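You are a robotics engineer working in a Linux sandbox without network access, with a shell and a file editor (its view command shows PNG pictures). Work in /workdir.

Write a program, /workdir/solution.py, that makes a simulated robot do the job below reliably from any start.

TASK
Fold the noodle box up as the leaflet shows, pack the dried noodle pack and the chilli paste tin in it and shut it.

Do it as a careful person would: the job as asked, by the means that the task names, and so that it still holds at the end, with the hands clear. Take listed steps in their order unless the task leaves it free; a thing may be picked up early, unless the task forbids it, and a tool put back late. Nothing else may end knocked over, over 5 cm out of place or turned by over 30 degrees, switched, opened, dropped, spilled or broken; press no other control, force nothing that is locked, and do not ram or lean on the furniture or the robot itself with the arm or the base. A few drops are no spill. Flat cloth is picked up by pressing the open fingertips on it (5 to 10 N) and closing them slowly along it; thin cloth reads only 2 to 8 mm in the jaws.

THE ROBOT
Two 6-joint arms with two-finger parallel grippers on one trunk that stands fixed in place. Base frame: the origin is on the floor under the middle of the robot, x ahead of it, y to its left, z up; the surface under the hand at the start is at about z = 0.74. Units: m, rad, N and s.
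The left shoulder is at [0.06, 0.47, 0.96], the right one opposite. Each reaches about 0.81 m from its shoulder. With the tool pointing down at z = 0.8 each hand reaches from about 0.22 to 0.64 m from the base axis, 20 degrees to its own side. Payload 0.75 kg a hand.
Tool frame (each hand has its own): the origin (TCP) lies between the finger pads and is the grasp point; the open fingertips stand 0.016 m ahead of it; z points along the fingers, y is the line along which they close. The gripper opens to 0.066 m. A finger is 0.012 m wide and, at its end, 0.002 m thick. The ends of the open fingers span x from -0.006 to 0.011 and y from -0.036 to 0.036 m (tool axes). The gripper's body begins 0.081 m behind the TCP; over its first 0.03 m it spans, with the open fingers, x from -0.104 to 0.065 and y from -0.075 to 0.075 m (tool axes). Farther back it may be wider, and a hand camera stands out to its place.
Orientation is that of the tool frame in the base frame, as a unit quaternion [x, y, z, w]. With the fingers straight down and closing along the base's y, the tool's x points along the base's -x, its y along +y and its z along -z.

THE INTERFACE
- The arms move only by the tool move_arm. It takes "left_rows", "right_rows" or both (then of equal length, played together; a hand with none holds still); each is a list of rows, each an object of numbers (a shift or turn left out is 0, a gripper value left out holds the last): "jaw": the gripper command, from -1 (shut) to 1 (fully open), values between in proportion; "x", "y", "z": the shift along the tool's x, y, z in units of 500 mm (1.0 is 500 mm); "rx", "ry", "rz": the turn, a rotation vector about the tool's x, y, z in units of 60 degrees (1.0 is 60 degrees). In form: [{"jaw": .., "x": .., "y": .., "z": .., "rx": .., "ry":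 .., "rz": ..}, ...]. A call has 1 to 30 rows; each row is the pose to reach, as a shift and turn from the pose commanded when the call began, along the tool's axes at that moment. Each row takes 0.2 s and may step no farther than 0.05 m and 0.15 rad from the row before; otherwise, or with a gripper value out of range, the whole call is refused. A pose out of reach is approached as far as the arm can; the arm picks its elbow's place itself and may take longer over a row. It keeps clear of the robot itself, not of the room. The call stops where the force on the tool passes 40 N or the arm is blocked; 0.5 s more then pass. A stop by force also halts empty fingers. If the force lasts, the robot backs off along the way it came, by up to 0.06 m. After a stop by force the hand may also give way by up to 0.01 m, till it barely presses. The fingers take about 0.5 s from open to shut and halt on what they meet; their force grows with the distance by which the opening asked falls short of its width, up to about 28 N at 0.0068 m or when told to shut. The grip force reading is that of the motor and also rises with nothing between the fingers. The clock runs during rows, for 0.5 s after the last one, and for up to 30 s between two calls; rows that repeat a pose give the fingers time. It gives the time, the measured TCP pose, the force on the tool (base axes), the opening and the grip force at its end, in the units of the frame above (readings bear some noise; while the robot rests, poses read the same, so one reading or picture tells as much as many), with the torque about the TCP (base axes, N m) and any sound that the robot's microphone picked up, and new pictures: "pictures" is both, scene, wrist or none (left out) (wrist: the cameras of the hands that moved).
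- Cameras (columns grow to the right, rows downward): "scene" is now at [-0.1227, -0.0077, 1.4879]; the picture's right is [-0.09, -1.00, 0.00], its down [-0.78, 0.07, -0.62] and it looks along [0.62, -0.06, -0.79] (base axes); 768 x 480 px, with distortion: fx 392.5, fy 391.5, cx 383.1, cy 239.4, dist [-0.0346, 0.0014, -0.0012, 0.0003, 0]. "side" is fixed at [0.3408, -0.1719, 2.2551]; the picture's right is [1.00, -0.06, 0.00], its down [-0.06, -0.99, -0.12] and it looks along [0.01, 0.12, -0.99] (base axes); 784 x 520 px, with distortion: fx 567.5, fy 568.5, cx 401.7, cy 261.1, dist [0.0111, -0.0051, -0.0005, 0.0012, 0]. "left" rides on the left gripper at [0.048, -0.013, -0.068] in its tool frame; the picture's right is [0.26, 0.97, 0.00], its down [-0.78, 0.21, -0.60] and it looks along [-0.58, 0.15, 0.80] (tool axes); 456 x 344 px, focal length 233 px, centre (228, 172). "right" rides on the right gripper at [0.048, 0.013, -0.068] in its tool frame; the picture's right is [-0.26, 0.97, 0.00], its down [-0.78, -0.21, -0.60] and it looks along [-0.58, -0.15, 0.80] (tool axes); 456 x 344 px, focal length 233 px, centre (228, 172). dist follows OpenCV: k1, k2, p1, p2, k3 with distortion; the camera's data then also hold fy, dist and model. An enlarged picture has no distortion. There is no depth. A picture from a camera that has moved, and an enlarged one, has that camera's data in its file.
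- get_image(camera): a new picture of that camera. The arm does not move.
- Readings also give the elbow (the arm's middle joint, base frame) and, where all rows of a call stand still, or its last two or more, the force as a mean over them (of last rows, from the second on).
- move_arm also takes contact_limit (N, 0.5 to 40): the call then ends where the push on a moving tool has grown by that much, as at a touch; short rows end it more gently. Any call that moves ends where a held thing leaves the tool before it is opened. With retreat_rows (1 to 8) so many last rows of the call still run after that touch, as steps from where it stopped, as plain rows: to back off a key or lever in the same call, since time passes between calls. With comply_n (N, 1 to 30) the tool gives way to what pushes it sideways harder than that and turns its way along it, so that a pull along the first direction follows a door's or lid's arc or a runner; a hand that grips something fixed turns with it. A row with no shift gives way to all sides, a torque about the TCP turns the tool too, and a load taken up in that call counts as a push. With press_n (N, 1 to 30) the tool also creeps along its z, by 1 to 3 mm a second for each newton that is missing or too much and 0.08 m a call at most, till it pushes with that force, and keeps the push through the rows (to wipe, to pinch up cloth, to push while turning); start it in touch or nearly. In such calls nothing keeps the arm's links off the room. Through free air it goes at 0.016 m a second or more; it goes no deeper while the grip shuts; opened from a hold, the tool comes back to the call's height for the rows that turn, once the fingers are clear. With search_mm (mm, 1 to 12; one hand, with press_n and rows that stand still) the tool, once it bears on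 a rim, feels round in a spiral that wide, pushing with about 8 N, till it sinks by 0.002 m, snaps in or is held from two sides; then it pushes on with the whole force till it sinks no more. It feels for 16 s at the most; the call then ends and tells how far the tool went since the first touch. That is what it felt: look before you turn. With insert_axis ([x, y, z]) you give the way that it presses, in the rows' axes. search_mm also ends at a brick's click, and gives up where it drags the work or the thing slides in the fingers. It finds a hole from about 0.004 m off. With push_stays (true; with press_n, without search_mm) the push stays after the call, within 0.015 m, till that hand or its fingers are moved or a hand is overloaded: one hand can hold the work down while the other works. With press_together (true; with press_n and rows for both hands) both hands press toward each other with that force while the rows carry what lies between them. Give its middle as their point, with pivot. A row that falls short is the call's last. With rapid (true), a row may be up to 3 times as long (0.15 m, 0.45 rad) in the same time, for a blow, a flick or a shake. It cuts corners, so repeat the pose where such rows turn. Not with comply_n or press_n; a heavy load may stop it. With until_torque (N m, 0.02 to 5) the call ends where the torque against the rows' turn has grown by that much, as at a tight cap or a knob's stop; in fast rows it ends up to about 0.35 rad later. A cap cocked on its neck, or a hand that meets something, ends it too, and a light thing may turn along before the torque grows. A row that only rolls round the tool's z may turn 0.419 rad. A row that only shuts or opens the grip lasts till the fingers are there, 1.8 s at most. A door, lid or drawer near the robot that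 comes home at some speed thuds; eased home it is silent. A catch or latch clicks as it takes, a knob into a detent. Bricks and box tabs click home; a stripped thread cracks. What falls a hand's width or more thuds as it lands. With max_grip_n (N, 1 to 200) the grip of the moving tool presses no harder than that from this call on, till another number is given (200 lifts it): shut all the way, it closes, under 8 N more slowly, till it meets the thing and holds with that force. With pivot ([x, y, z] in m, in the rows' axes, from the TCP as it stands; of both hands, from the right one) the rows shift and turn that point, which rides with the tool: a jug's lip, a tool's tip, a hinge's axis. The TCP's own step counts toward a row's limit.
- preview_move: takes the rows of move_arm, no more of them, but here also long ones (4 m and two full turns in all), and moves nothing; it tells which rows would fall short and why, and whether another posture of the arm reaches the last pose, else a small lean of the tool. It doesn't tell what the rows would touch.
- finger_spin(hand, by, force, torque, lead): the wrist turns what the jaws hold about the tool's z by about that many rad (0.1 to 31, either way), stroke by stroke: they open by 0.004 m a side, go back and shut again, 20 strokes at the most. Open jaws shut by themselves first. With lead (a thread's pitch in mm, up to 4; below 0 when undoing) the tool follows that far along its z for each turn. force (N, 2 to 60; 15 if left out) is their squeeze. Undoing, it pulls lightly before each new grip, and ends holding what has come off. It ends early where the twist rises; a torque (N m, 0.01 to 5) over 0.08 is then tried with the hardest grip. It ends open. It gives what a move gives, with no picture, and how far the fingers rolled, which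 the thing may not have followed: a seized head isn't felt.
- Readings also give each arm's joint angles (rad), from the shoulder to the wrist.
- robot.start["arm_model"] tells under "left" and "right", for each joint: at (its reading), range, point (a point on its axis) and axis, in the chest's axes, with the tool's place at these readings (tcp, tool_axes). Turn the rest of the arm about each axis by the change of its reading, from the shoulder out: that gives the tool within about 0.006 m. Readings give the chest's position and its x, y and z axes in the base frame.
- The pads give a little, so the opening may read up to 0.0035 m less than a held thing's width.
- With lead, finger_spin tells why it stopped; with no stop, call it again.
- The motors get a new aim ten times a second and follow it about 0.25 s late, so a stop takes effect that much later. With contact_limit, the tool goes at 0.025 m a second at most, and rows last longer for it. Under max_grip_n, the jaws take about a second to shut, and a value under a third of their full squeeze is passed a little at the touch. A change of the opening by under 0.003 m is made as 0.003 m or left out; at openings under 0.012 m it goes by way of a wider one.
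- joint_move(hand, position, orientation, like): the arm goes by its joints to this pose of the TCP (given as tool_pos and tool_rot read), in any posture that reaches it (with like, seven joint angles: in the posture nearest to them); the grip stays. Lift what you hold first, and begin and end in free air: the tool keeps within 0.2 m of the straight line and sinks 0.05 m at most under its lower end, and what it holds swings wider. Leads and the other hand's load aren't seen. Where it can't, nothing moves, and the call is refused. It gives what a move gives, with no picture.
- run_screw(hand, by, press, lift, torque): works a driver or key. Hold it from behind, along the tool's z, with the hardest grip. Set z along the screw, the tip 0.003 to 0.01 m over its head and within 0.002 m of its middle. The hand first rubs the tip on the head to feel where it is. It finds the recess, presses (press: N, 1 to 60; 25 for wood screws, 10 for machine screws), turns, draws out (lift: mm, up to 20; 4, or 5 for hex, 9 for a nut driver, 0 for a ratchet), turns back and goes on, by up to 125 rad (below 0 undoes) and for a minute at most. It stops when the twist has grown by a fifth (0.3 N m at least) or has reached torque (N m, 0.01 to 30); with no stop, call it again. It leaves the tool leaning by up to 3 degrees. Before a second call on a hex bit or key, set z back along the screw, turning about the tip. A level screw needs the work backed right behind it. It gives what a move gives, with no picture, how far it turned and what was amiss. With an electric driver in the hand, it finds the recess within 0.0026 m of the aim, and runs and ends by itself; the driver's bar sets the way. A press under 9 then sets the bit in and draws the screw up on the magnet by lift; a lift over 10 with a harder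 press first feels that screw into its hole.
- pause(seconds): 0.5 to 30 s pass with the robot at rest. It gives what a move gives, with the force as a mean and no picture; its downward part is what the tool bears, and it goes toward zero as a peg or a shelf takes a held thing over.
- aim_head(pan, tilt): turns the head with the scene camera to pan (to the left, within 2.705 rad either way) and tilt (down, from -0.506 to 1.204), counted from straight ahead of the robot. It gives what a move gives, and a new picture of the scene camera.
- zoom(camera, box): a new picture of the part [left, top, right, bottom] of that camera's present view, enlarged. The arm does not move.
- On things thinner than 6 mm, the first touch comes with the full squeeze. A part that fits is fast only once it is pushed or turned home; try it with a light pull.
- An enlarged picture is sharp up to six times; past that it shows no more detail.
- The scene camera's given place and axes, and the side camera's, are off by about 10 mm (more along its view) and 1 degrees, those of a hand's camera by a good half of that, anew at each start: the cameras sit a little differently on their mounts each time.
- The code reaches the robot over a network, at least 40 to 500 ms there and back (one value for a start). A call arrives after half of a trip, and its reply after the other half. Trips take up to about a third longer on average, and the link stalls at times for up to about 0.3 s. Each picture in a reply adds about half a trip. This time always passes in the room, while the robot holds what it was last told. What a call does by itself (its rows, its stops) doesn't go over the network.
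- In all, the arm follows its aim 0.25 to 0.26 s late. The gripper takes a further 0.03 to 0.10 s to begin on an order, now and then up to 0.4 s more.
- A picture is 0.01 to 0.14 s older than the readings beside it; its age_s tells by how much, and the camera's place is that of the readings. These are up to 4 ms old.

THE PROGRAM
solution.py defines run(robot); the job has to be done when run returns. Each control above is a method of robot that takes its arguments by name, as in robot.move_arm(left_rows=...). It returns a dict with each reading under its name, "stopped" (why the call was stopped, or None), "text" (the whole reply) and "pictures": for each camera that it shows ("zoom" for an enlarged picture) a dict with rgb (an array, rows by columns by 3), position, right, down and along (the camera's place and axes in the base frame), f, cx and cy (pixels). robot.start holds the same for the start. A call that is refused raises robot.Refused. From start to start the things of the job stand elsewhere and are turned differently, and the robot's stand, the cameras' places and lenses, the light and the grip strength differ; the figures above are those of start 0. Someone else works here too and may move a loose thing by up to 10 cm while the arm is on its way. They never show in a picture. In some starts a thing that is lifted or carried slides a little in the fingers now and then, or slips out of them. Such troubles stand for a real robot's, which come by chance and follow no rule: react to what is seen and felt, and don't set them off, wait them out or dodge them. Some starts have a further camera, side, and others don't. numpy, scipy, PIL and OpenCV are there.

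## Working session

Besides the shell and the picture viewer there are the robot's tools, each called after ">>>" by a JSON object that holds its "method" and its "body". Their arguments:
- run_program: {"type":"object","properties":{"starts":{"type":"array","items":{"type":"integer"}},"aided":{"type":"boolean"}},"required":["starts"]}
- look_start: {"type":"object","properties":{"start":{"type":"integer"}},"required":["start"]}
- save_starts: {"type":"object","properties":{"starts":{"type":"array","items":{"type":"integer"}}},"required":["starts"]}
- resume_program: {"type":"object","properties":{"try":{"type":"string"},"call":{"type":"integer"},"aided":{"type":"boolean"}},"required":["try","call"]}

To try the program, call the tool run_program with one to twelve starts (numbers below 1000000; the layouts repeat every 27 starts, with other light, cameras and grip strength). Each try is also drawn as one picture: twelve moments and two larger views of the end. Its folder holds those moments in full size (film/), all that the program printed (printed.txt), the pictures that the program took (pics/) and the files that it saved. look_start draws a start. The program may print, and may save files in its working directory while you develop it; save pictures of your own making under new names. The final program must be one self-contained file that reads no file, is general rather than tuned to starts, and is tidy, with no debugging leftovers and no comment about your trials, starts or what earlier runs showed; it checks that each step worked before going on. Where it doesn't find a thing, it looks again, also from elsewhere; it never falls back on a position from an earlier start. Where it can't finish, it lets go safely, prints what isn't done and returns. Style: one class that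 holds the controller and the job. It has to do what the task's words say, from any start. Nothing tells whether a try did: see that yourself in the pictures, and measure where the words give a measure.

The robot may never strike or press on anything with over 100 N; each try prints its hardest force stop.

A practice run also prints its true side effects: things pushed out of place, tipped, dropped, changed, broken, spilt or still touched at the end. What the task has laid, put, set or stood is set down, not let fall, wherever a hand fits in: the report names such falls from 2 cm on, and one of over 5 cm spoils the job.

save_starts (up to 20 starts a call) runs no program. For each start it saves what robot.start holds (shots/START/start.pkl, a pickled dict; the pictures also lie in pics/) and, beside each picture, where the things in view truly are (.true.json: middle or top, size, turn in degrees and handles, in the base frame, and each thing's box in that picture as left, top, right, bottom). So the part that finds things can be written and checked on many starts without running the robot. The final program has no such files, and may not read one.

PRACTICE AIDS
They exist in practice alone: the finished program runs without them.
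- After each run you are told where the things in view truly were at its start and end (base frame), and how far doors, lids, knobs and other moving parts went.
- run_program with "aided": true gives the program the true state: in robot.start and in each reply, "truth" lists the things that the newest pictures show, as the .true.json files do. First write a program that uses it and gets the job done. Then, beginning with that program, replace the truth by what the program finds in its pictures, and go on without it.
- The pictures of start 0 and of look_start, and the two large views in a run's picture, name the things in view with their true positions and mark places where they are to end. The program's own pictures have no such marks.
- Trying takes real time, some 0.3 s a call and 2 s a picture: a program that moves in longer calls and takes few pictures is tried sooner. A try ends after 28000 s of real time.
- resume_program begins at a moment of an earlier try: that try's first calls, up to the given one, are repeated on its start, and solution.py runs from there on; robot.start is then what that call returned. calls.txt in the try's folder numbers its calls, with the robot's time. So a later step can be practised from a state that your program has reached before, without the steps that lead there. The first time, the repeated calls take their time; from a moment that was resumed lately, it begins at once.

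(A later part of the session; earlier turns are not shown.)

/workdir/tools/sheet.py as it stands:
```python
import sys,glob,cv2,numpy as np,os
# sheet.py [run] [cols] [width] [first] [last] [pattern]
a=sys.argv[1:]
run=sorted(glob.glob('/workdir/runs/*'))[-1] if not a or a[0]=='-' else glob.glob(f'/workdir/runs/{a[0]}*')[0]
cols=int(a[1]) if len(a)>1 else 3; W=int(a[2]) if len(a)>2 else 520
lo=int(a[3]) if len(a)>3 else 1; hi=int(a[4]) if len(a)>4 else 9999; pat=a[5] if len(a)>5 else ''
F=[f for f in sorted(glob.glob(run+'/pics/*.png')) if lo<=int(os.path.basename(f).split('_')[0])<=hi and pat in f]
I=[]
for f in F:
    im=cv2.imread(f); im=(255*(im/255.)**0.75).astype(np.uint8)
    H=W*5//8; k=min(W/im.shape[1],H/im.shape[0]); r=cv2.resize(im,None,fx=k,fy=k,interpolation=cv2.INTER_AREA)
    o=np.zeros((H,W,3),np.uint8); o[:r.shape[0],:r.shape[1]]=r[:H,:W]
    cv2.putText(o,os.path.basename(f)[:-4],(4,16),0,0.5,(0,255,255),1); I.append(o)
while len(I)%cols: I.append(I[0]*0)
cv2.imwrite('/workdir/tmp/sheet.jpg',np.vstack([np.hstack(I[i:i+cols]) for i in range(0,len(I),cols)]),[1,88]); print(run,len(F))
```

>>> {"method": "run_program", "body": {"starts": [6,0], "aided": true}}

```text
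start 6: the program ran to its end; ended at 855 s after 339 calls; force stops 1, the hardest at 40 N; side effects: none; picture: runs/050_start6/film.png
truly, at the start (base frame, m): noodle box middle [0.42, -0.045, 0.741], turned 170.0 degrees; dried noodle pack middle [0.367, 0.402, 0.749], turned 80.0 degrees; noodle box inside top [0.419, -0.047, 0.742], turned 170.0 degrees; chilli paste tin middle [0.459, -0.44, 0.748], turned -48.0 degrees; noodle box right front ear middle [0.314, 0.061, 0.741], turned to -0.0 degrees (shut 90.0, open 0.0); noodle box lid middle [0.389, -0.226, 0.741], turned to 0.0 degrees (shut 90.0, open 0.0); noodle box front wall middle [0.435, 0.046, 0.741], turned to -0.0 degrees (shut 90.0, open 0.0); noodle box wall top middle [0.441, 0.081, 0.741], turned to -0.0 degrees (shut 90.0, open 0.0); noodle box inner wall middle [0.447, 0.115, 0.741], turned to -0.0 degrees (shut 90.0, open 0.0); noodle box right side middle [0.299, -0.024, 0.741], turned to 0.0 degrees (shut 90.0, open 0.0); noodle box lid tongue middle [0.377, -0.296, 0.741], turned to 0.0 degrees (shut 90.0, open 0.0); noodle box back wall middle [0.404, -0.137, 0.741], turned to -0.0 degrees (shut 90.0, open 0.0); noodle box right back ear middle [0.28, -0.097, 0.741], turned to 0.0 degrees (shut 90.0, open 0.0); noodle box left back ear middle [0.535, -0.14, 0.741], turned to 0.0 degrees (shut 90.0, open 0.0); noodle box left front ear middle [0.554, 0.02, 0.741], turned to -0.0 degrees (shut 90.0, open 0.0); noodle box left side middle [0.54, -0.065, 0.741], turned to 0.0 degrees (shut 90.0, open 0.0)
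truly, at the end (base frame, m): noodle box middle [0.411, 0.024, 0.741], turned 179.0 degrees; dried noodle pack middle [0.409, -0.002, 0.751], turned 0.0 degrees; noodle box wall top middle [0.411, 0.081, 0.803], turned to 90.5 degrees (shut 90.0, open 0.0); noodle box lid tongue middle [0.411, 0.081, 0.794], turned to 81.5 degrees (shut 90.0, open 0.0); noodle box right front ear middle [0.347, 0.083, 0.772], turned to 89.6 degrees (shut 90.0, open 0.0); noodle box front wall middle [0.411, 0.085, 0.772], turned to 89.4 degrees (shut 90.0, open 0.0); noodle box inner wall middle [0.411, 0.078, 0.772], turned to 90.7 degrees (shut 90.0, open 0.0); noodle box left front ear middle [0.475, 0.082, 0.772], turned to 89.6 degrees (shut 90.0, open 0.0)
truly, parts that move: noodle box right front ear turns from 90 (shut) to 0 (open) degrees: -0 at the start, -12.1 to 149.5 on the way, 89.6 at the end; noodle box lid turns from 90 (shut) to 0 (open) degrees: 0 at the start, -0.7 to 89.8 on the way, 89.8 at the end; noodle box front wall turns from 90 (shut) to 0 (open) degrees: -0 at the start, -0.1 to 90.4 on the way, 89.4 at the end; noodle box wall top turns from 90 (shut) to 0 (open) degrees: -0 at the start, -0 to 102.2 on the way, 90.5 at the end; noodle box inner wall turns from 90 (shut) to 0 (open) degrees: -0 at the start, -0.1 to 96.3 on the way, 90.7 at the end; noodle box right side turns from 90 (shut) to 0 (open) degrees: 0 at the start, 0 to 146.9 on the way, 89.2 at the end; noodle box lid tongue turns from 90 (shut) to 0 (open) degrees: 0 at the start, 0 to 115.1 on the way, 81.5 at the end; noodle box back wall turns from 90 (shut) to 0 (open) degrees: -0 at the start, -2.2 to 90.4 on the way, 90 at the end
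cal misfit 0.53 mirror 1
box vs truth [2.2 2.3] 0.1
[132] 3 S+=88 S-=87
[178] 5 S+=88 S-=88 F+=88 F-=87 B+=82 B-=87
[225] 6 FW=87 WT=88 IW=93
While raising the back wall and the lid: a move was stopped: stopped in row 6 (right hand): the force on the tool passed its limit at 40 N (the readings are from after the stop); the commanded pose is now the measured one
[281] 7 BW=36 LID=13 TG=67
[339] 9 S-=89 S+=89 F-=90 F+=90 B-=89 B+=89 FW=89 WT=90 IW=91 BW=90 LID=90 TG=82
The box is folded, packed and shut.

start 0: the program ran to its end; ended at 1396 s after 483 calls; force stops 0; side effects: none; picture: runs/050_start0/film.png
truly, at the start (base frame, m): noodle box middle [0.349, 0.09, 0.741], turned 15.0 degrees; dried noodle pack middle [0.297, 0.449, 0.749], turned -4.0 degrees; noodle box inside top [0.348, 0.093, 0.742], turned 15.0 degrees; chilli paste tin middle [0.341, -0.455, 0.748], turned -50.0 degrees; noodle box inner wall middle [0.392, -0.066, 0.741], turned to -0.0 degrees (shut 90.0, open 0.0); noodle box wall top middle [0.383, -0.032, 0.741], turned to -0.0 degrees (shut 90.0, open 0.0); noodle box front wall middle [0.373, 0.001, 0.741], turned to -0.0 degrees (shut 90.0, open 0.0); noodle box left front ear middle [0.254, -0.025, 0.741], turned to -0.0 degrees (shut 90.0, open 0.0); noodle box left side middle [0.231, 0.058, 0.741], turned to 0.0 degrees (shut 90.0, open 0.0); noodle box right front ear middle [0.489, 0.039, 0.741], turned to -0.0 degrees (shut 90.0, open 0.0); noodle box right side middle [0.467, 0.122, 0.741], turned to 0.0 degrees (shut 90.0, open 0.0); noodle box left back ear middle [0.205, 0.129, 0.741], turned to 0.0 degrees (shut 90.0, open 0.0); noodle box back wall middle [0.324, 0.181, 0.741], turned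 to -0.0 degrees (shut 90.0, open 0.0); noodle box lid middle [0.301, 0.268, 0.741], turned to 0.0 degrees (shut 90.0, open 0.0); noodle box right back ear middle [0.454, 0.197, 0.741], turned to 0.0 degrees (shut 90.0, open 0.0); noodle box lid tongue middle [0.282, 0.336, 0.741], turned to 0.0 degrees (shut 90.0, open 0.0)
truly, at the end (base frame, m): noodle box middle [0.393, 0.003, 0.741], turned 5.0 degrees; dried noodle pack middle [0.396, 0.03, 0.751], turned -177.0 degrees; noodle box inside top [0.393, 0.006, 0.742], turned 5.0 degrees; chilli paste tin middle [0.37, -0.022, 0.75], turned 43.0 degrees; noodle box lid middle [0.386, 0.083, 0.844], turned to 62.8 degrees (shut 90.0, open 0.0); noodle box lid tongue middle [0.389, 0.051, 0.906], turned to 28.0 degrees (shut 90.0, open 0.0); noodle box back wall middle [0.386, 0.085, 0.766], turned to 49.8 degrees (shut 90.0, open 0.0); noodle box wall top middle [0.398, -0.056, 0.803], turned to 88.0 degrees (shut 90.0, open 0.0); noodle box left back ear middle [0.312, 0.056, 0.779], turned to 87.2 degrees (shut 90.0, open 0.0); noodle box left front ear middle [0.334, -0.061, 0.772], turned to 89.9 degrees (shut 90.0, open 0.0); noodle box front wall middle [0.398, -0.059, 0.772], turned to 87.3 degrees (shut 90.0, open 0.0); noodle box inner wall middle [0.398, -0.052, 0.773], turned to 93.2 degrees (shut 90.0, open 0.0); noodle box right back ear middle [0.464, 0.068, 0.779], turned to 90.0 degrees (shut 90.0, open 0.0)
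truly, parts that move: noodle box inner wall turns from 90 (shut) to 0 (open) degrees: -0 at the start, -0 to 104.1 on the way, 93.2 at the end; noodle box wall top turns from 90 (shut) to 0 (open) degrees: -0 at the start, -0.1 to 102 on the way, 88 at the end; noodle box front wall turns from 90 (shut) to 0 (open) degrees: -0 at the start, -0.2 to 90.4 on the way, 87.3 at the end; noodle box left front ear turns from 90 (shut) to 0 (open) degrees: -0 at the start, -12.4 to 155.3 on the way, 89.9 at the end; noodle box left side turns from 90 (shut) to 0 (open) degrees: 0 at the start, 0 to 147.1 on the way, 88.6 at the end; noodle box right front ear turns from 90 (shut) to 0 (open) degrees: -0 at the start, -12.5 to 150 on the way, 89.5 at the end; noodle box right side turns from 90 (shut) to 0 (open) degrees: 0 at the start, 0 to 147.2 on the way, 88.7 at the end; noodle box left back ear turns from 90 (shut) to 0 (open) degrees: 0 at the start, -4 to 148.2 on the way, 87.2 at the end
cal misfit 0.91 mirror -1
box vs truth [20.8 -9.7] -1.22
While lifting the sides off the table: a side stays flat on the table
[215] 3 S+=88 S-=88
[284] 5 S+=88 S-=88 F+=90 F-=88 B+=87 B-=90
[341] 6 FW=86 WT=84 IW=95
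[367] 7 BW=42 LID=6 TG=65
While shutting the lid: the lid does not stay shut
While shutting the lid: the lid does not stay shut
While shutting the lid: the lid does not stay shut
While shutting the lid: the lid does not stay shut
Not done: shutting the lid
```

```bash
cd /workdir; sed -n '/STAGE 7/,$p' runs/050_start6/log.txt | cut -c1-170
```

```text
[225] STAGE 7 raising the back wall and the lid
[226] take_wall:745 l -6 -58 111.2 e -1 -1 0 g40 |box 0 0 0.0  F 11 4
[227] OBS check_unmoved:677 0.0s err 0.0 0.0 0.0  moved 0 
[228] take_wall:747 l -4 -57 22.8 e 2 -0 -0 g26 |box 0 0 0.0  F 3 4
[229] raise_lid:1034 l -3 -58 7.4 e 2 -1 -2 g8 |box -0 -1 0.0  F 6 3
[230] get_under:1002 r 2 272 25.7 e 2 1 -1 g50 |box -0 -1 0.0  F 7 7
[231] get_under:1003 l -3 -60 7.8 e 2 -2 -2 g8 |box 1 -3 -0.6 tilt 9 BW=-2.2 F 12 5
[232] get_under:1004 r -0 232 25.2 e -0 1 -2 g50 |box 1 -3 -0.6 tilt 9  F 10 5
[233] get_under:1005 l -5 -59 7.6 e 0 -2 -1 g8 |box -1 -3 -0.3 FW=88 BW=3.4 LID=2.7 TG=2.1 F 12 4
[234] fold_tongue:1011 r 6 237 9.3 e 6 -11 -0 g4 |box 2 -1 -1.3 BW=-0.1 LID=4.5 TG=52 F 12 9
[235] fold_tongue:1012 r 0 242 9.9 e 0 5 -1 g1 |box 3 -0 0.0 LID=3.3 TG=115 F 15 12
[237] fold_tongue:1014 r 0 247 102.1 e 0 2 -3 g20 |box 4 -0 -0.3 LID=0.6 TG=67 F 15 5
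[238] rest:451 r 94 425 259.2 e -1 1 -1 g20 |box 4 -0 -0.3  F 14 4
[239] OBS raise_lid:1042 0.0s err 0.0 0.0 0.0 TG=67(67) moved 4 
[240] get_under:1002 r 53 259 19.6 e 1 1 -4 g50 |box 0 0 0.0  F 13 7
[241] get_under:1003 l -3 -58 8.5 e 3 0 -1 g8 |box 1 -2 -0.6 tilt 10  F 11 5
   TXT 242 stopped in row 6 (right hand): the force on the tool passed its limit at 40 N (the readings are from after the stop); the commanded pose is now the measured on
[242] get_under:1004 r 47 248 20.1 e 0 0 0 g49 |box -3 -6 -0.0 tilt 9  F 2 4
[243] withdraw:465 l 3 -69 42.9 e 3 -0 -4 g18 |box -3 -6 -0.3 tilt 9  F 11 3
[244] withdraw:467 l 3 -68 126.8 e 3 2 -3 g18 |box -3 -6 -0.3 tilt 9  F 4 2
[246] withdraw:465 r 50 278 47.0 e 2 2 -2 g60 |box -6 -20 -0.9  F 6 8
[247] withdraw:467 r 48 279 130.4 e 0 2 0 g60 |box -6 -20 -0.9  F 5 5
[249] OBS recover:1287 0.0s err 0.0 0.0 0.0 S+=89(89) S-=89(89) F+=90(90) F-=90(90) B+=82(82) B-=86(86) FW=88(88) WT=88(88) IW=93(93) BW=0(0) LID=0(0) TG=67(67) moved 21 
[249] STAGE 7 raising the back wall and the lid
[250] take_wall:745 l -3 -58 112.2 e 3 -1 1 g40 |box 0 0 0.0  F 10 4
[251] OBS check_unmoved:677 0.0s err 0.0 0.0 0.0  moved 0 
[252] take_wall:747 l -4 -55 24.2 e 1 2 1 g26 |box 0 0 0.0  F 3 4
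[253] slide_tray:759 l -8 -57 23.7 e -2 -0 1 g8 |box -2 -0 -0.8  F 11 3
[254] leave_wall:750 l -6 -57 119.0 e -1 0 -2 g40 |box -2 -0 -0.5  F 5 2
[255] rest:451 l 80 -418 262.2 e -0 2 2 g40 |box -2 -0 -0.5  F 6 3
[256] OBS bring_to:698 0.0s err 0.0 0.0 0.0  moved 2 
[257] take_wall:745 l -3 -56 112.1 e 2 1 1 g40 |box 0 0 0.0  F 10 2
[258] OBS check_unmoved:677 0.0s err 0.0 0.0 0.0  moved 0 
[259] take_wall:747 l -3 -56 23.6 e 2 1 1 g26 |box 0 0 0.0  F 3 2
[260] raise_lid:1034 l -3 -58 9.7 e 3 -0 1 g8 |box 0 -1 -0.3  F 7 2
[261] get_under:1002 r 52 259 23.0 e -0 0 -1 g50 |box 0 -1 -0.3  F 5 6
[262] get_under:1003 l -5 -58 10.6 e 0 1 1 g8 |box -2 -1 -0.9 tilt 10 BW=-1.7 F 10 6
[263] get_under:1004 r 41 231 20.7 e -11 20 -3 g48 |box -20 -23 -2.5 tilt 8 BW=0.4 F 9 18
[264] get_under:1005 l -25 -80 9.5 e -19 -23 1 g8 |box -20 -24 -3.2 FW=90 LID=22 F 21 13
[265] raise_back:1026 r 53 22 179.1 e 1 -2 2 g50 |box -17 -19 -1.9 tilt 1 BW=4.9 LID=9 F 19 11
[267] raise_back:1028 r 53 200 182.3 e 1 0 1 g50 |box -17 -17 -0.9 tilt 1  F 18 5
[268] rest:451 r 79 421 262.0 e 1 -0 2 g50 |box -17 -17 -1.3 tilt 1  F 17 5
[269] OBS raise_lid:1042 0.0s err 0.0 0.0 0.0 BW=5(5) moved 24 
[270] get_under:1002 r 53 261 24.1 e 1 3 0 g50 |box 1 0 0.3 tilt 1  F 16 4
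[271] get_under:1003 l -4 -58 10.2 e 1 0 1 g8 |box -1 -2 -1.3 tilt 11  F 12 5
[272] get_under:1004 r 54 213 23.3 e 2 1 -0 g50 |box -2 -2 -1.0 tilt 10 BW=7 LID=12 F 11 5
[273] get_under:1005 l -6 -58 9.5 e -1 -1 1 g8 |box -3 -2 -0.6 tilt 1 BW=16 LID=20 F 12 6
[274] raise_back:1026 r 54 26 178.6 e 2 2 2 g50 |box -3 -2 -0.6 tilt 2 BW=77 LID=24 F 14 11
[276] raise_back:1028 r 51 198 180.6 e -1 -2 -1 g50 |box -2 -2 -0.6 tilt 1 BW=39 LID=14 F 14 6
[277] rest:451 r 85 439 260.3 e -0 -1 0 g50 |box -2 -2 -0.6 tilt 1  F 14 3
[278] OBS raise_lid:1042 0.0s err 0.0 0.0 0.0 BW=39(39) moved 3 
[279] raise_lid:1045 l -8 -53 14.1 e -3 4 5 g26 |box -1 2 -1.0 BW=36 F 3 4
[280] leave_wall:750 l -5 -59 118.8 e -0 -2 -2 g40 |box -1 2 -1.0  F 6 4
[281] rest:451 l 122 -396 262.2 e 4 0 2 g40 |box -1 2 -1.0  F 5 3
[281] STAGE 8 packing the noodles and the tin
[282] take_wall:745 l -6 -60 110.9 e -0 -3 -0 g40 |box -1 2 -1.0  F 9 2
[283] OBS check_unmoved:677 0.0s err 0.0 0.0 0.0  moved 2 
[284] take_wall:747 l -6 -58 24.8 e -0 -1 2 g26 |box 0 0 0.0  F 3 3
[285] slide_tray:759 l -9 -58 24.6 e -4 -1 2 g8 |box -4 -2 -0.2  F 11 3
[286] leave_wall:750 l -4 -57 121.3 e 1 -0 0 g40 |box -3 -2 -0.2  F 5 3
[287] rest:451 l 80 -392 263.3 e -0 3 3 g40 |box -3 -2 -0.2  F 6 2
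[288] OBS bring_to:698 0.0s err 0.0 0.0 0.0  moved 4 
[289] packed dried noodle pack False (array([  46., -377.,    9.]), 80.0, 0)
[290] find dried noodle pack at [0.376 0.409 1.394] err [7.3 5. ] -0.2 z 0.749 tilt 0
[291] OBS check_unmoved:677 0.0s err 0.0 0.0 0.0  moved 0 
[292] pick_up:1149 l 48 -361 75.5 e 5 0 -3 g66 |box 0 0 0.0  F 4 2
[293] close dried noodle pack at [0.369 0.404 1.388] err [0.3 0. ] -0.6 z 0.749 tilt 0
[294] pick_up:1149 l 52 -355 77.9 e 2 1 -0 g66 |box 0 0 0.0  F 7 1
[295] close dried noodle pack at [0.369 0.404 1.385] err [ 0.2 -0. ] -0.7 z 0.749 tilt 0
[296] pick_up:1160 l 48 -370 32.3 e 1 -1 -3 g66 |box 0 0 0.0  F 4 2
[297] pick_up:1160 l 48 -370 28.1 e 1 -1 -3 g66 |box 0 0 0.0  F 3 2
[298] close dried noodle pack at [0.369 0.404 1.387] err [ 0.2 -0.2] -0.6 z 0.749 tilt 0
[299] pick_up:1165 l 48 -377 8.1 e 3 -1 -0 g66 |box 0 0 0.0  F 4 3
[300] pick_up:1166 l 49 -378 6.4 e 4 -2 -2 g46 |box 0 0 0.0  F 4 1
[301] carry:1182 l 2 28 108.2 e 2 -1 0 g46 |box 0 0 0.0  F 13 2
[302] carry:1187 l -1 28 9.0 e 0 -1 1 g46 |box -1 1 0.0  F 13 1
[303] carry:1193 l -1 30 106.4 e -1 1 -2 g56 |box 0 0 0.0  F 5 1
[304] rest:451 l 87 -392 261.6 e 2 0 2 g56 |box 0 0 0.0  F 5 1
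[305] OBS pack:1264 0.0s err 0.0 0.0 0.0  moved 0 
[306] packed dried noodle pack True (array([ 2., 26., 11.]), 0.0, 0)
[307] packed chilli paste tin False (array([-51., 465.,   8.]), -48.0, 0)
[308] find chilli paste tin at [ 0.46  -0.437  0.   ] err [-1.6  0.3] 0.0 z 0.748 tilt 0
[309] OBS check_unmoved:677 0.0s err 0.0 0.0 0.0  moved 0 
[310] pick_up:1149 r -75 467 74.4 e 0 3 -2 g66 |box 0 0 0.0  F 3 9
[311] close chilli paste tin at [ 0.461 -0.44   0.   ] err [-1.2 -2.6] 0.0 z 0.748 tilt 0
[312] pick_up:1160 r -57 468 31.4 e 2 1 -3 g66 |box 0 0 0.0  F 4 4
[313] pick_up:1160 r -56 468 27.4 e 3 1 -3 g66 |box 0 0 0.0  F 2 2
[314] close chilli paste tin at [ 0.462 -0.44   0.   ] err [-0.4 -2.1] 0.0 z 0.748 tilt 0
[315] pick_up:1165 r -48 466 8.1 e 4 -0 -1 g66 |box 0 0 0.0  F 3 3
[316] pick_up:1166 r -48 465 6.9 e 4 -1 -2 g52 |box 0 0 0.0  F 3 3
[318] carry:1182 r 24 -25 107.2 e 0 -2 -1 g52 |box 0 0 0.0  F 1 14
[319] carry:1187 r 23 -24 15.6 e -1 -2 8 g52 |box -0 1 0.0  F 2 16
[320] carry:1193 r 3 171 178.7 e 3 1 -0 g63 |box -0 1 0.0  F 2 10
[321] rest:451 r 81 448 261.7 e -0 1 2 g63 |box -0 1 0.0  F 2 7
[322] OBS pack:1264 0.0s err 0.0 0.0 0.0  moved 1 
[323] packed chilli paste tin True (array([ 24., -23.,  20.]), -140.0, 23)
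[323] STAGE 9 shutting the lid
[324] shut:1069 l -10 -106 122.6 e 2 1 0 g30 r -0 282 110.7 e -0 -2 0 g10 |box 0 0 0.0  F 9 6
[325] OBS check_unmoved:677 0.0s err 0.0 0.0 0.0  moved 0 
[326] shut:1071 l -11 -70 49.7 e 1 0 -1 g30 r -1 210 76.6 e -1 -2 1 g10 |box 0 0 0.0  F 11 6
[327] shut:1072 r 2 66 169.1 e 2 -0 0 g10 |box 0 0 0.0 BW=77 LID=21 F 10 9
[328] shut:1073 r -1 -16 102.5 e -1 -1 6 g10 |box 0 0 0.0 B-=90 B+=90 BW=90 LID=67 F 10 10
[329] OBS shut:1075 0.0s err 0.0 0.0 0.0  moved 0 
[330] shut:1076 l -11 -66 61.4 e 1 -1 1 g30 r -2 -16 102.2 e -2 -1 5 g10 |box 0 0 -0.2 TG=82 F 13 8
[331] shut:1078 r -3 -20 81.1 e -3 -0 6 g10 |box -1 2 -0.6 LID=83 TG=87 F 9 9
[332] shut:1079 l 12 -130 111.7 e -0 0 2 g0 |box -1 1 -0.6  F 8 7
[333] OBS shut:1081 0.0s err 0.0 0.0 0.0 LID=84(84) moved 1 
[334] shut:1083 l 16 -39 69.7 e 4 -1 -0 g0 |box 1 0 0.3 WT=90 IW=91 LID=90 TG=82 F 16 5
[335] shut:1085 r 0 270 213.7 e 0 2 3 g10 |box 1 0 0.3  F 16 9
[336] shut:1086 l 13 -131 111.3 e 1 -1 1 g0 |box 1 -1 0.4  F 9 7
[337] rest:451 l 91 -395 260.5 e 2 -2 1 g0 r 77 446 261.6 e -1 -0 2 g10 |box 1 -1 0.4  F 4 7
[339] OBS shut:1090 0.0s err 0.0 0.0 0.0 BW=90(90) LID=90(90) moved 1 
```

```bash
cd /workdir && sed -n '/STAGE 1/,/STAGE 3/p' runs/050_start0/log.txt | cut -c1-150 | head -75; echo ...; sed -n '/STAGE 9/,$p' runs/050_start0/log.txt | cut -c1-170 | head -24
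```

```text
[25] STAGE 1 clearing the work place
[26] OBS clear_work_place:1230 0.0s err 0.0 0.0 0.0  moved 0 
[27] find dried noodle pack at [0.33  0.437 3.055] err [ 4.8 -3.2] 0.3 z 0.749 tilt 0
[28] find chilli paste tin at [ 0.349 -0.464  0.   ] err [-1.3 -0. ] 0.0 z 0.748 tilt 0
[29] OBS clear_work_place:1237 0.0s err 0.0 0.0 0.0  moved 0 
[29] STAGE 2 lifting the sides off the table
[30] drag_blank:718 l -61 167 89.2 e -1 2 -1 g0 r 21 -115 89.8 e 1 0 -0 g0 |box 0 0 0.0  F 6 11
[31] OBS check_unmoved:677 0.0s err 0.0 0.0 0.0  moved 0 
[32] drag_blank:720 l -56 169 -3.3 e 4 4 -5 g0 r 21 -114 5.5 e 1 1 3 g0 |box 0 0 0.0  F 4 19
[33] OBS check_unmoved:677 0.0s err 0.0 0.0 0.0  moved 0 
[34] drag_blank:728 l -99 -13 -5.8 e 1 2 -2 g0 r 45 -276 4.3 e 1 -4 -1 g0 |box -12 -157 -11.2  F 12 9
[35] let_up:455 l -55 173 94.0 e -1 1 -0 g0 r 22 -119 104.0 e 0 -1 -0 g0 |box -5 11 2.9  F 4 6
[36] rest:451 l 85 500 260.9 e 0 -0 1 g0 r 87 -340 260.5 e 2 -0 1 g0 |box -5 11 2.9  F 6 5
[37] OBS bring_to:698 0.0s err 0.0 0.0 0.0  moved 12 
[38] drag_blank:718 l 40 165 89.0 e 0 0 -1 g0 r 41 -116 88.3 e 1 -1 -2 g0 |box 0 0 0.0  F 9 7
[39] OBS check_unmoved:677 0.0s err 0.0 0.0 0.0  moved 0 
[40] drag_blank:720 l 43 169 -3.5 e 3 4 -6 g0 r 42 -117 3.5 e 2 -2 1 g0 |box 0 0 0.0  F 2 17
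[41] OBS check_unmoved:677 0.0s err 0.0 0.0 0.0  moved 0 
[42] drag_blank:728 l 43 161 -6.9 e 2 1 -3 g0 r 54 -127 3.9 e 1 -1 0 g0 |box 7 -10 -1.9  F 11 11
[43] let_up:455 l 46 172 93.2 e 0 2 0 g0 r 42 -120 104.7 e -1 -2 1 g0 |box 3 1 0.7  F 6 6
[44] rest:451 l 85 501 262.2 e 0 1 2 g0 r 85 -339 260.2 e -0 1 0 g0 |box 3 1 0.7  F 5 5
[45] OBS bring_to:698 0.0s err 0.0 0.0 0.0  moved 3 
[46] hold_down:765 l -17 -25 107.4 e 1 1 4 g20 |box 0 0 0.0  F 12 4
[47] OBS check_unmoved:677 0.0s err 0.0 0.0 0.0  moved 0 
[48] hold_down:767 l -15 -22 -1.5 e 3 4 -7 g20 |box 0 0 0.0  F 12 3
[49] hold_down:768 l -15 -22 -2.0 e 0 -1 -1 g20 |box 0 0 0.0  F 19 3
[50] OBS check_unmoved:677 0.0s err 0.0 0.0 0.0  moved 0 
[51] prise_sides:822 r 101 -165 130.6 e 1 -0 -0 g66 |box 0 0 0.0  F 18 3
[52] prise:793 r 131 -12 107.9 e 1 -1 0 g66 |box 0 0 0.0  F 18 8
[53] prise:795 r 131 -12 11.0 e 1 -1 3 g66 |box 0 0 0.0  F 18 20
[54] prise:799 r 124 -17 10.6 e 16 10 -0 g66 |box 0 0 0.0  F 17 7
[55] prise:800 r 107 -26 19.8 e -1 0 1 g66 |box -1 -0 0.3  F 19 7
[56] prise:801 r 132 -14 12.8 e -0 -2 -1 g66 |box -1 -0 0.3  F 20 4
[57] prise:795 r 130 -11 11.0 e -0 0 3 g66 |box -1 -0 0.3  F 18 17
[58] prise:799 r 123 -15 11.0 e 17 11 -0 g66 |box -1 1 0.3  F 18 7
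[59] prise:800 r 106 -27 19.3 e -0 -0 0 g66 |box -1 1 0.0  F 18 6
[60] prise:801 r 99 -27 43.5 e 1 -0 1 g66 |box -1 1 0.0  F 18 5
[61] prise_sides:824 r 100 -164 133.1 e 0 1 2 g66 |box -1 1 0.0  F 17 8
[62] rest:451 r 86 -341 258.9 e -0 -1 -1 g66 |box -1 1 0.0  F 17 7
[63] OBS prise_sides:826 0.0s err 0.0 0.0 0.0 S+=1(1) moved 1 
[64] prise_sides:822 r 100 -165 130.0 e 0 -0 -1 g66 |box 0 0 0.0  F 17 4
[65] prise:793 r 131 -13 106.7 e 1 -1 -1 g66 |box 0 0 0.0  F 18 8
[66] prise:795 r 132 -12 11.1 e 1 -1 3 g66 |box 0 0 0.0  F 18 21
[67] prise:799 r 123 -17 10.9 e 15 10 -0 g66 |box 0 0 0.3  F 17 7
[68] prise:800 r 123 -19 17.8 e 15 8 -1 g66 |box -1 -0 0.3 S+=8 F 17 8
[69] prise:801 r 132 -14 12.7 e 0 -2 -1 g66 |box -1 -0 0.3 S+=0.8 F 17 5
[70] prise:795 r 129 -11 11.4 e -1 0 4 g66 |box -1 -0 0.3  F 18 15
[71] prise:799 r 123 -15 11.0 e 17 11 -0 g66 |box -1 1 0.3  F 18 8
[72] prise:800 r 122 -17 19.2 e 16 9 -0 g66 |box -1 1 0.3 S+=9 F 17 10
[73] prise:801 r 109 -19 44.6 e 12 7 1 g66 |box -1 1 0.3 S+=38 F 18 5
[74] prise_sides:824 r 100 -163 133.8 e 0 1 3 g66 |box -1 1 0.3 S+=18 F 17 7
[75] rest:451 r 87 -341 258.3 e -0 1 -2 g66 |box -1 1 0.3  F 18 7
[76] OBS prise_sides:826 0.0s err 0.0 0.0 0.0 S+=18(18) moved 1 
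[77] prise_sides:822 r -100 -167 134.7 e 0 -1 1 g66 |box 0 0 0.0  F 18 10
[78] prise:793 r -128 -27 118.1 e 4 0 3 g66 |box 0 0 0.3  F 17 13
[79] prise:795 r -131 -27 17.2 e 0 0 2 g65 |box 0 0 0.3  F 17 18
[80] prise:799 r -125 -17 18.1 e -11 -13 1 g66 |box 0 0 0.3  F 19 2
[81] prise:800 r -110 -4 22.3 e 3 1 -3 g66 |box 0 0 0.3  F 18 17
[82] prise:801 r -131 -23 22.0 e -1 2 2 g66 |box 0 0 0.3  F 18 10
[83] prise:795 r -134 -29 17.3 e -2 -1 2 g65 |box 0 0 0.3  F 17 8
[84] prise:799 r -124 -16 17.7 e -8 -10 0 g66 |box 0 0 0.3  F 18 8
[85] prise:800 r -114 -7 22.4 e 2 -1 -3 g66 |box 0 0 0.3  F 18 18
[86] prise:801 r -107 -6 47.3 e 0 -1 -2 g66 |box 0 0 0.3  F 19 18
[87] prise_sides:824 r -102 -167 131.4 e -2 -1 -2 g66 |box 0 0 0.3  F 18 12
[88] rest:451 r 92 -343 261.1 e 2 -1 1 g66 |box 0 0 0.3  F 18 7
[89] OBS prise_sides:826 0.0s err 0.0 0.0 0.0 S-=0(0) moved 0 
[90] prise_sides:822 r -100 -166 135.9 e 0 -0 2 g66 |box 0 0 0.0  F 18 10
[91] prise:793 r -129 -27 117.5 e 3 1 2 g66 |box 0 0 0.0  F 19 14
[92] prise:795 r -130 -27 17.3 e 1 1 2 g65 |box 0 0 0.0  F 17 14
[93] prise:799 r -124 -17 18.1 e -11 -13 1 g66 |box 1 0 0.0  F 19 12
[94] prise:800 r -110 -4 23.1 e 2 0 -2 g66 |box 1 0 0.0  F 19 17
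[95] prise:801 r -130 -22 24.2 e -2 2 4 g66 |box 1 0 0.0  F 19 4
[96] prise:795 r -131 -29 17.5 e 0 -1 2 g65 |box 1 0 0.0  F 18 15
[97] prise:799 r -124 -17 17.9 e -10 -11 0 g66 |box 1 0 0.0  F 19 4
[98] prise:800 r -111 -6 22.6 e 2 -1 -3 g66 |box 1 0 0.0  F 19 16
...
[409] STAGE 9 shutting the lid
[410] shut:1069 r -12 -108 128.4 e -0 -1 6 g30 l -1 275 126.8 e -1 0 -1 g10 |box 0 0 0.0  F 5 11
[411] OBS check_unmoved:677 0.0s err 0.0 0.0 0.0  moved 0 
[412] shut:1071 r -13 -71 56.2 e -1 -1 6 g30 l -0 204 87.1 e -0 -2 -0 g10 |box -1 2 0.2  F 7 13
[413] shut:1072 l -0 66 171.0 e -0 -0 2 g10 |box -1 2 0.0 BW=85 LID=10 F 9 11
[414] shut:1073 l -1 -15 101.6 e -1 -0 5 g9 |box -1 2 0.2 B+=90 BW=90 LID=66 F 9 7
[415] OBS shut:1075 0.0s err 0.0 0.0 0.0  moved 2 
[416] shut:1076 r -12 -66 66.5 e 0 -1 6 g30 l -1 -15 100.3 e -1 -0 3 g10 |box -1 1 0.7 TG=82 F 10 13
[417] shut:1078 l -2 -20 79.3 e -2 -0 4 g9 |box -1 3 1.3 LID=81 TG=85 F 8 10
[418] shut:1079 r 11 -129 117.3 e -1 1 7 g0 |box -1 3 1.3  F 7 9
[419] OBS shut:1081 0.0s err 0.0 0.0 0.0 LID=81(81) moved 3 
[420] shut:1085 l 2 268 214.4 e 2 0 3 g10 |box 0 0 0.0 B+=87 BW=50 LID=47 TG=65 F 8 6
[421] shut:1086 r 12 -130 116.0 e -0 0 6 g0 |box 0 0 0.0  F 7 6
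[422] rest:451 l 72 443 261.7 e 2 2 2 g10 r 94 -398 266.5 e 0 1 6 g0 |box 0 0 0.0  F 7 5
[424] OBS shut:1090 0.0s err 0.0 0.0 0.0 BW=50(50) LID=47(47) moved 0 
[425] OBS recover:1287 0.0s err 0.0 0.0 0.0 S+=89(89) S-=89(89) F+=92(92) F-=91(91) B+=87(87) B-=90(90) FW=88(88) WT=87(87) IW=94(94) BW=50(50) LID=47(47) TG=65(65) moved
[425] STAGE 9 shutting the lid
[426] shut:1069 r -11 -107 128.8 e 1 0 6 g30 l -1 132 229.8 e -1 -1 3 g10 |box 0 0 0.0  F 6 12
[427] OBS check_unmoved:677 0.0s err 0.0 0.0 0.0  moved 0 
[428] shut:1071 r -13 -71 56.8 e -1 -1 6 g30 l 1 123 146.9 e 1 -0 -0 g10 |box -0 1 0.3  F 3 13
[429] shut:1072 l -0 2 132.3 e -0 0 1 g10 |box -0 1 0.3 BW=79 LID=58 F 8 12
[430] shut:1073 l -1 -15 101.9 e -1 -0 5 g9 |box -0 1 0.0 LID=78 F 9 8
[431] OBS shut:1075 0.0s err 0.0 0.0 0.0  moved 1 
[432] shut:1076 r -11 -63 66.5 e 2 2 6 g30 l 1 -15 99.5 e 1 -0 3 g10 |box -0 6 1.9 F-=89 F+=89 FW=87 BW=85 LID=75 F 8 12
```

```bash
cd /workdir && ls -la --time-style=full-iso runs/050_start6 runs/050_start0 | awk '{print $7,$9}' | head -40; head -12 runs/046_start6/printed.txt; head -12 runs/050_start0/log.txt | cut -c1-150; python3 tools/sheet.py 050_start0 4 390 1 32; ls runs/050_start0/pics | head -40 | tr '\n' ' '
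```

```text
 
 
11:12:22.772486010 .
10:46:26.204555914 ..
00:00:00.000000000 calls.txt
11:12:22.736486011 film
00:00:00.000000000 film.png
11:11:35.508488132 log.txt
11:11:35.487404943 pics
11:11:35.508488132 printed.txt
11:11:35.508488132 records.pkl
10:46:25.445794136 solution.py
10:47:05.515373402 state_1_25.pkl
10:52:16.636533626 state_2_145.pkl
10:47:09.928936720 state_2_29.pkl
10:54:33.353058426 state_3_191.pkl
10:56:38.314900226 state_4_215.pkl
10:59:35.303135047 state_5_240.pkl
11:02:34.849212961 state_6_284.pkl
11:04:41.203676258 state_7_341.pkl
11:06:04.867044437 state_8_367.pkl
11:07:27.218488639 state_9_409.pkl
11:08:14.490432405 state_9_425.pkl
11:09:17.260041078 state_9_442.pkl
11:10:31.581709196 state_9_466.pkl
 
 
 
11:03:17.420510501 .
10:46:26.204555914 ..
00:00:00.000000000 calls.txt
11:03:17.372510503 film
00:00:00.000000000 film.png
11:02:47.492511845 log.txt
11:02:47.470130424 pics
11:02:47.492511845 printed.txt
11:02:47.492511845 records.pkl
10:46:26.209598895 solution.py
10:46:59.301759693 state_1_25.pkl
10:47:03.035177266 state_2_29.pkl
[147] tilt [  0.     268.3066  -0.8384] tab -54.7 0.7 (86.8 89.8 91.5) g 7.8 32.8 l -1.2 -57.5 10.0 |box -1 -1 -0.6 tilt 5 S-=90 S+=90 F-=89 F+=89 B-=88 B+=84 FW=87 WT=90 IW=92 F 10 6
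[148] tilt [  0.     267.6788 -14.929 ] tab -54.7 0.7 (86.7 89.8 91.5) g 7.8 32.9 l -1.1 -58.7 10.3 |box -1 -2 -0.8 tilt 10 BW=-3.3 LID=-1.3 F 9 6
[149] under r -0.1 249.4 7.6 |box -1 -2 -0.8 tilt 10  F 8 7
[150] lowered r -0.6 249.4 7.6 |box -3 -1 -0.6 tilt 1 BW=3.2 LID=2.6 TG=2.2 F 18 5
[151] pinched r 3.8 237.9 8.0 |box 1 -0 -1.6 BW=-0.5 LID=6 TG=54 F 14 10
[152] turn r 4.1 243.1 9.0 |box 3 2 -0.9 TG=82 F 13 3
[153] turn r 0.9 243.9 9.3 |box 2 1 -0.8 LID=2.5 TG=92 F 14 10
[154] turn r 0.2 243.2 9.4 |box 2 1 -0.3 LID=4.0 TG=114 F 16 11
[156] lifted r -0.1 203.7 117.9 |box 2 -0 -0.6 tilt 2 FW=88 BW=28 LID=11 TG=70 F 15 6
[158] free r -0.6 233.0 156.7 |box 2 -0 -0.3 tilt 2 BW=8 LID=0.6 TG=67 F 16 5
SAVED tongue call 159
[0] STAGE 0 finding the blank
[5] calibrate:648 l 13 194 167.8 e -0 2 -2 g66 r -75 -113 172.3 e -1 2 2 g66 F 3 9
[8] calibrate:648 l 29 178 129.0 e -1 0 -1 g66 r -53 -111 130.6 e -0 0 1 g66 F 5 3
[11] calibrate:648 l 80 174 139.4 e -1 0 -1 g66 r -7 -135 140.8 e -0 -0 1 g66 F 6 11
[14] calibrate:648 l 8 173 121.8 e 0 0 2 g66 r -70 -95 120.0 e -1 1 -0 g66 F 8 10
[17] calibrate:648 l 65 156 139.6 e -1 -0 -0 g66 r -11 -112 141.2 e -0 1 1 g66 F 7 11
[20] calibrate:648 l 34 187 152.6 e 1 0 3 g66 r -55 -121 151.3 e 0 -0 1 g66 F 8 10
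[23] rest:451 l 65 340 261.1 e -1 1 1 g66 r -167 -468 261.3 e -2 -0 1 g66 F 5 5
cal misfit 0.91 mirror -1
box vs truth [20.8 -9.7] -1.22
[25] STAGE 1 clearing the work place
[26] OBS clear_work_place:1230 0.0s err 0.0 0.0 0.0  moved 0 
/workdir/runs/050_start0 17
000_left.json 000_left.png 000_right.json 000_right.png 000_scene.json 000_scene.png 000_side.json 000_side.png 003_scene.json 003_scene.png 004_zoom.json 004_zoom.png 007_left.json 007_left.png 008_right.json 008_right.png 010_left.json 010_left.png 012_right.json 012_right.png 015_left.json 015_left.png 016_right.json 016_right.png 018_left.json 018_left.png 019_right.json 019_right.png 022_left.json 022_left.png 023_right.json 023_right.png 026_left.json 026_left.png 027_right.json 027_right.png 030_zoom.json 030_zoom.png 031_scene.json 031_scene.png 
```

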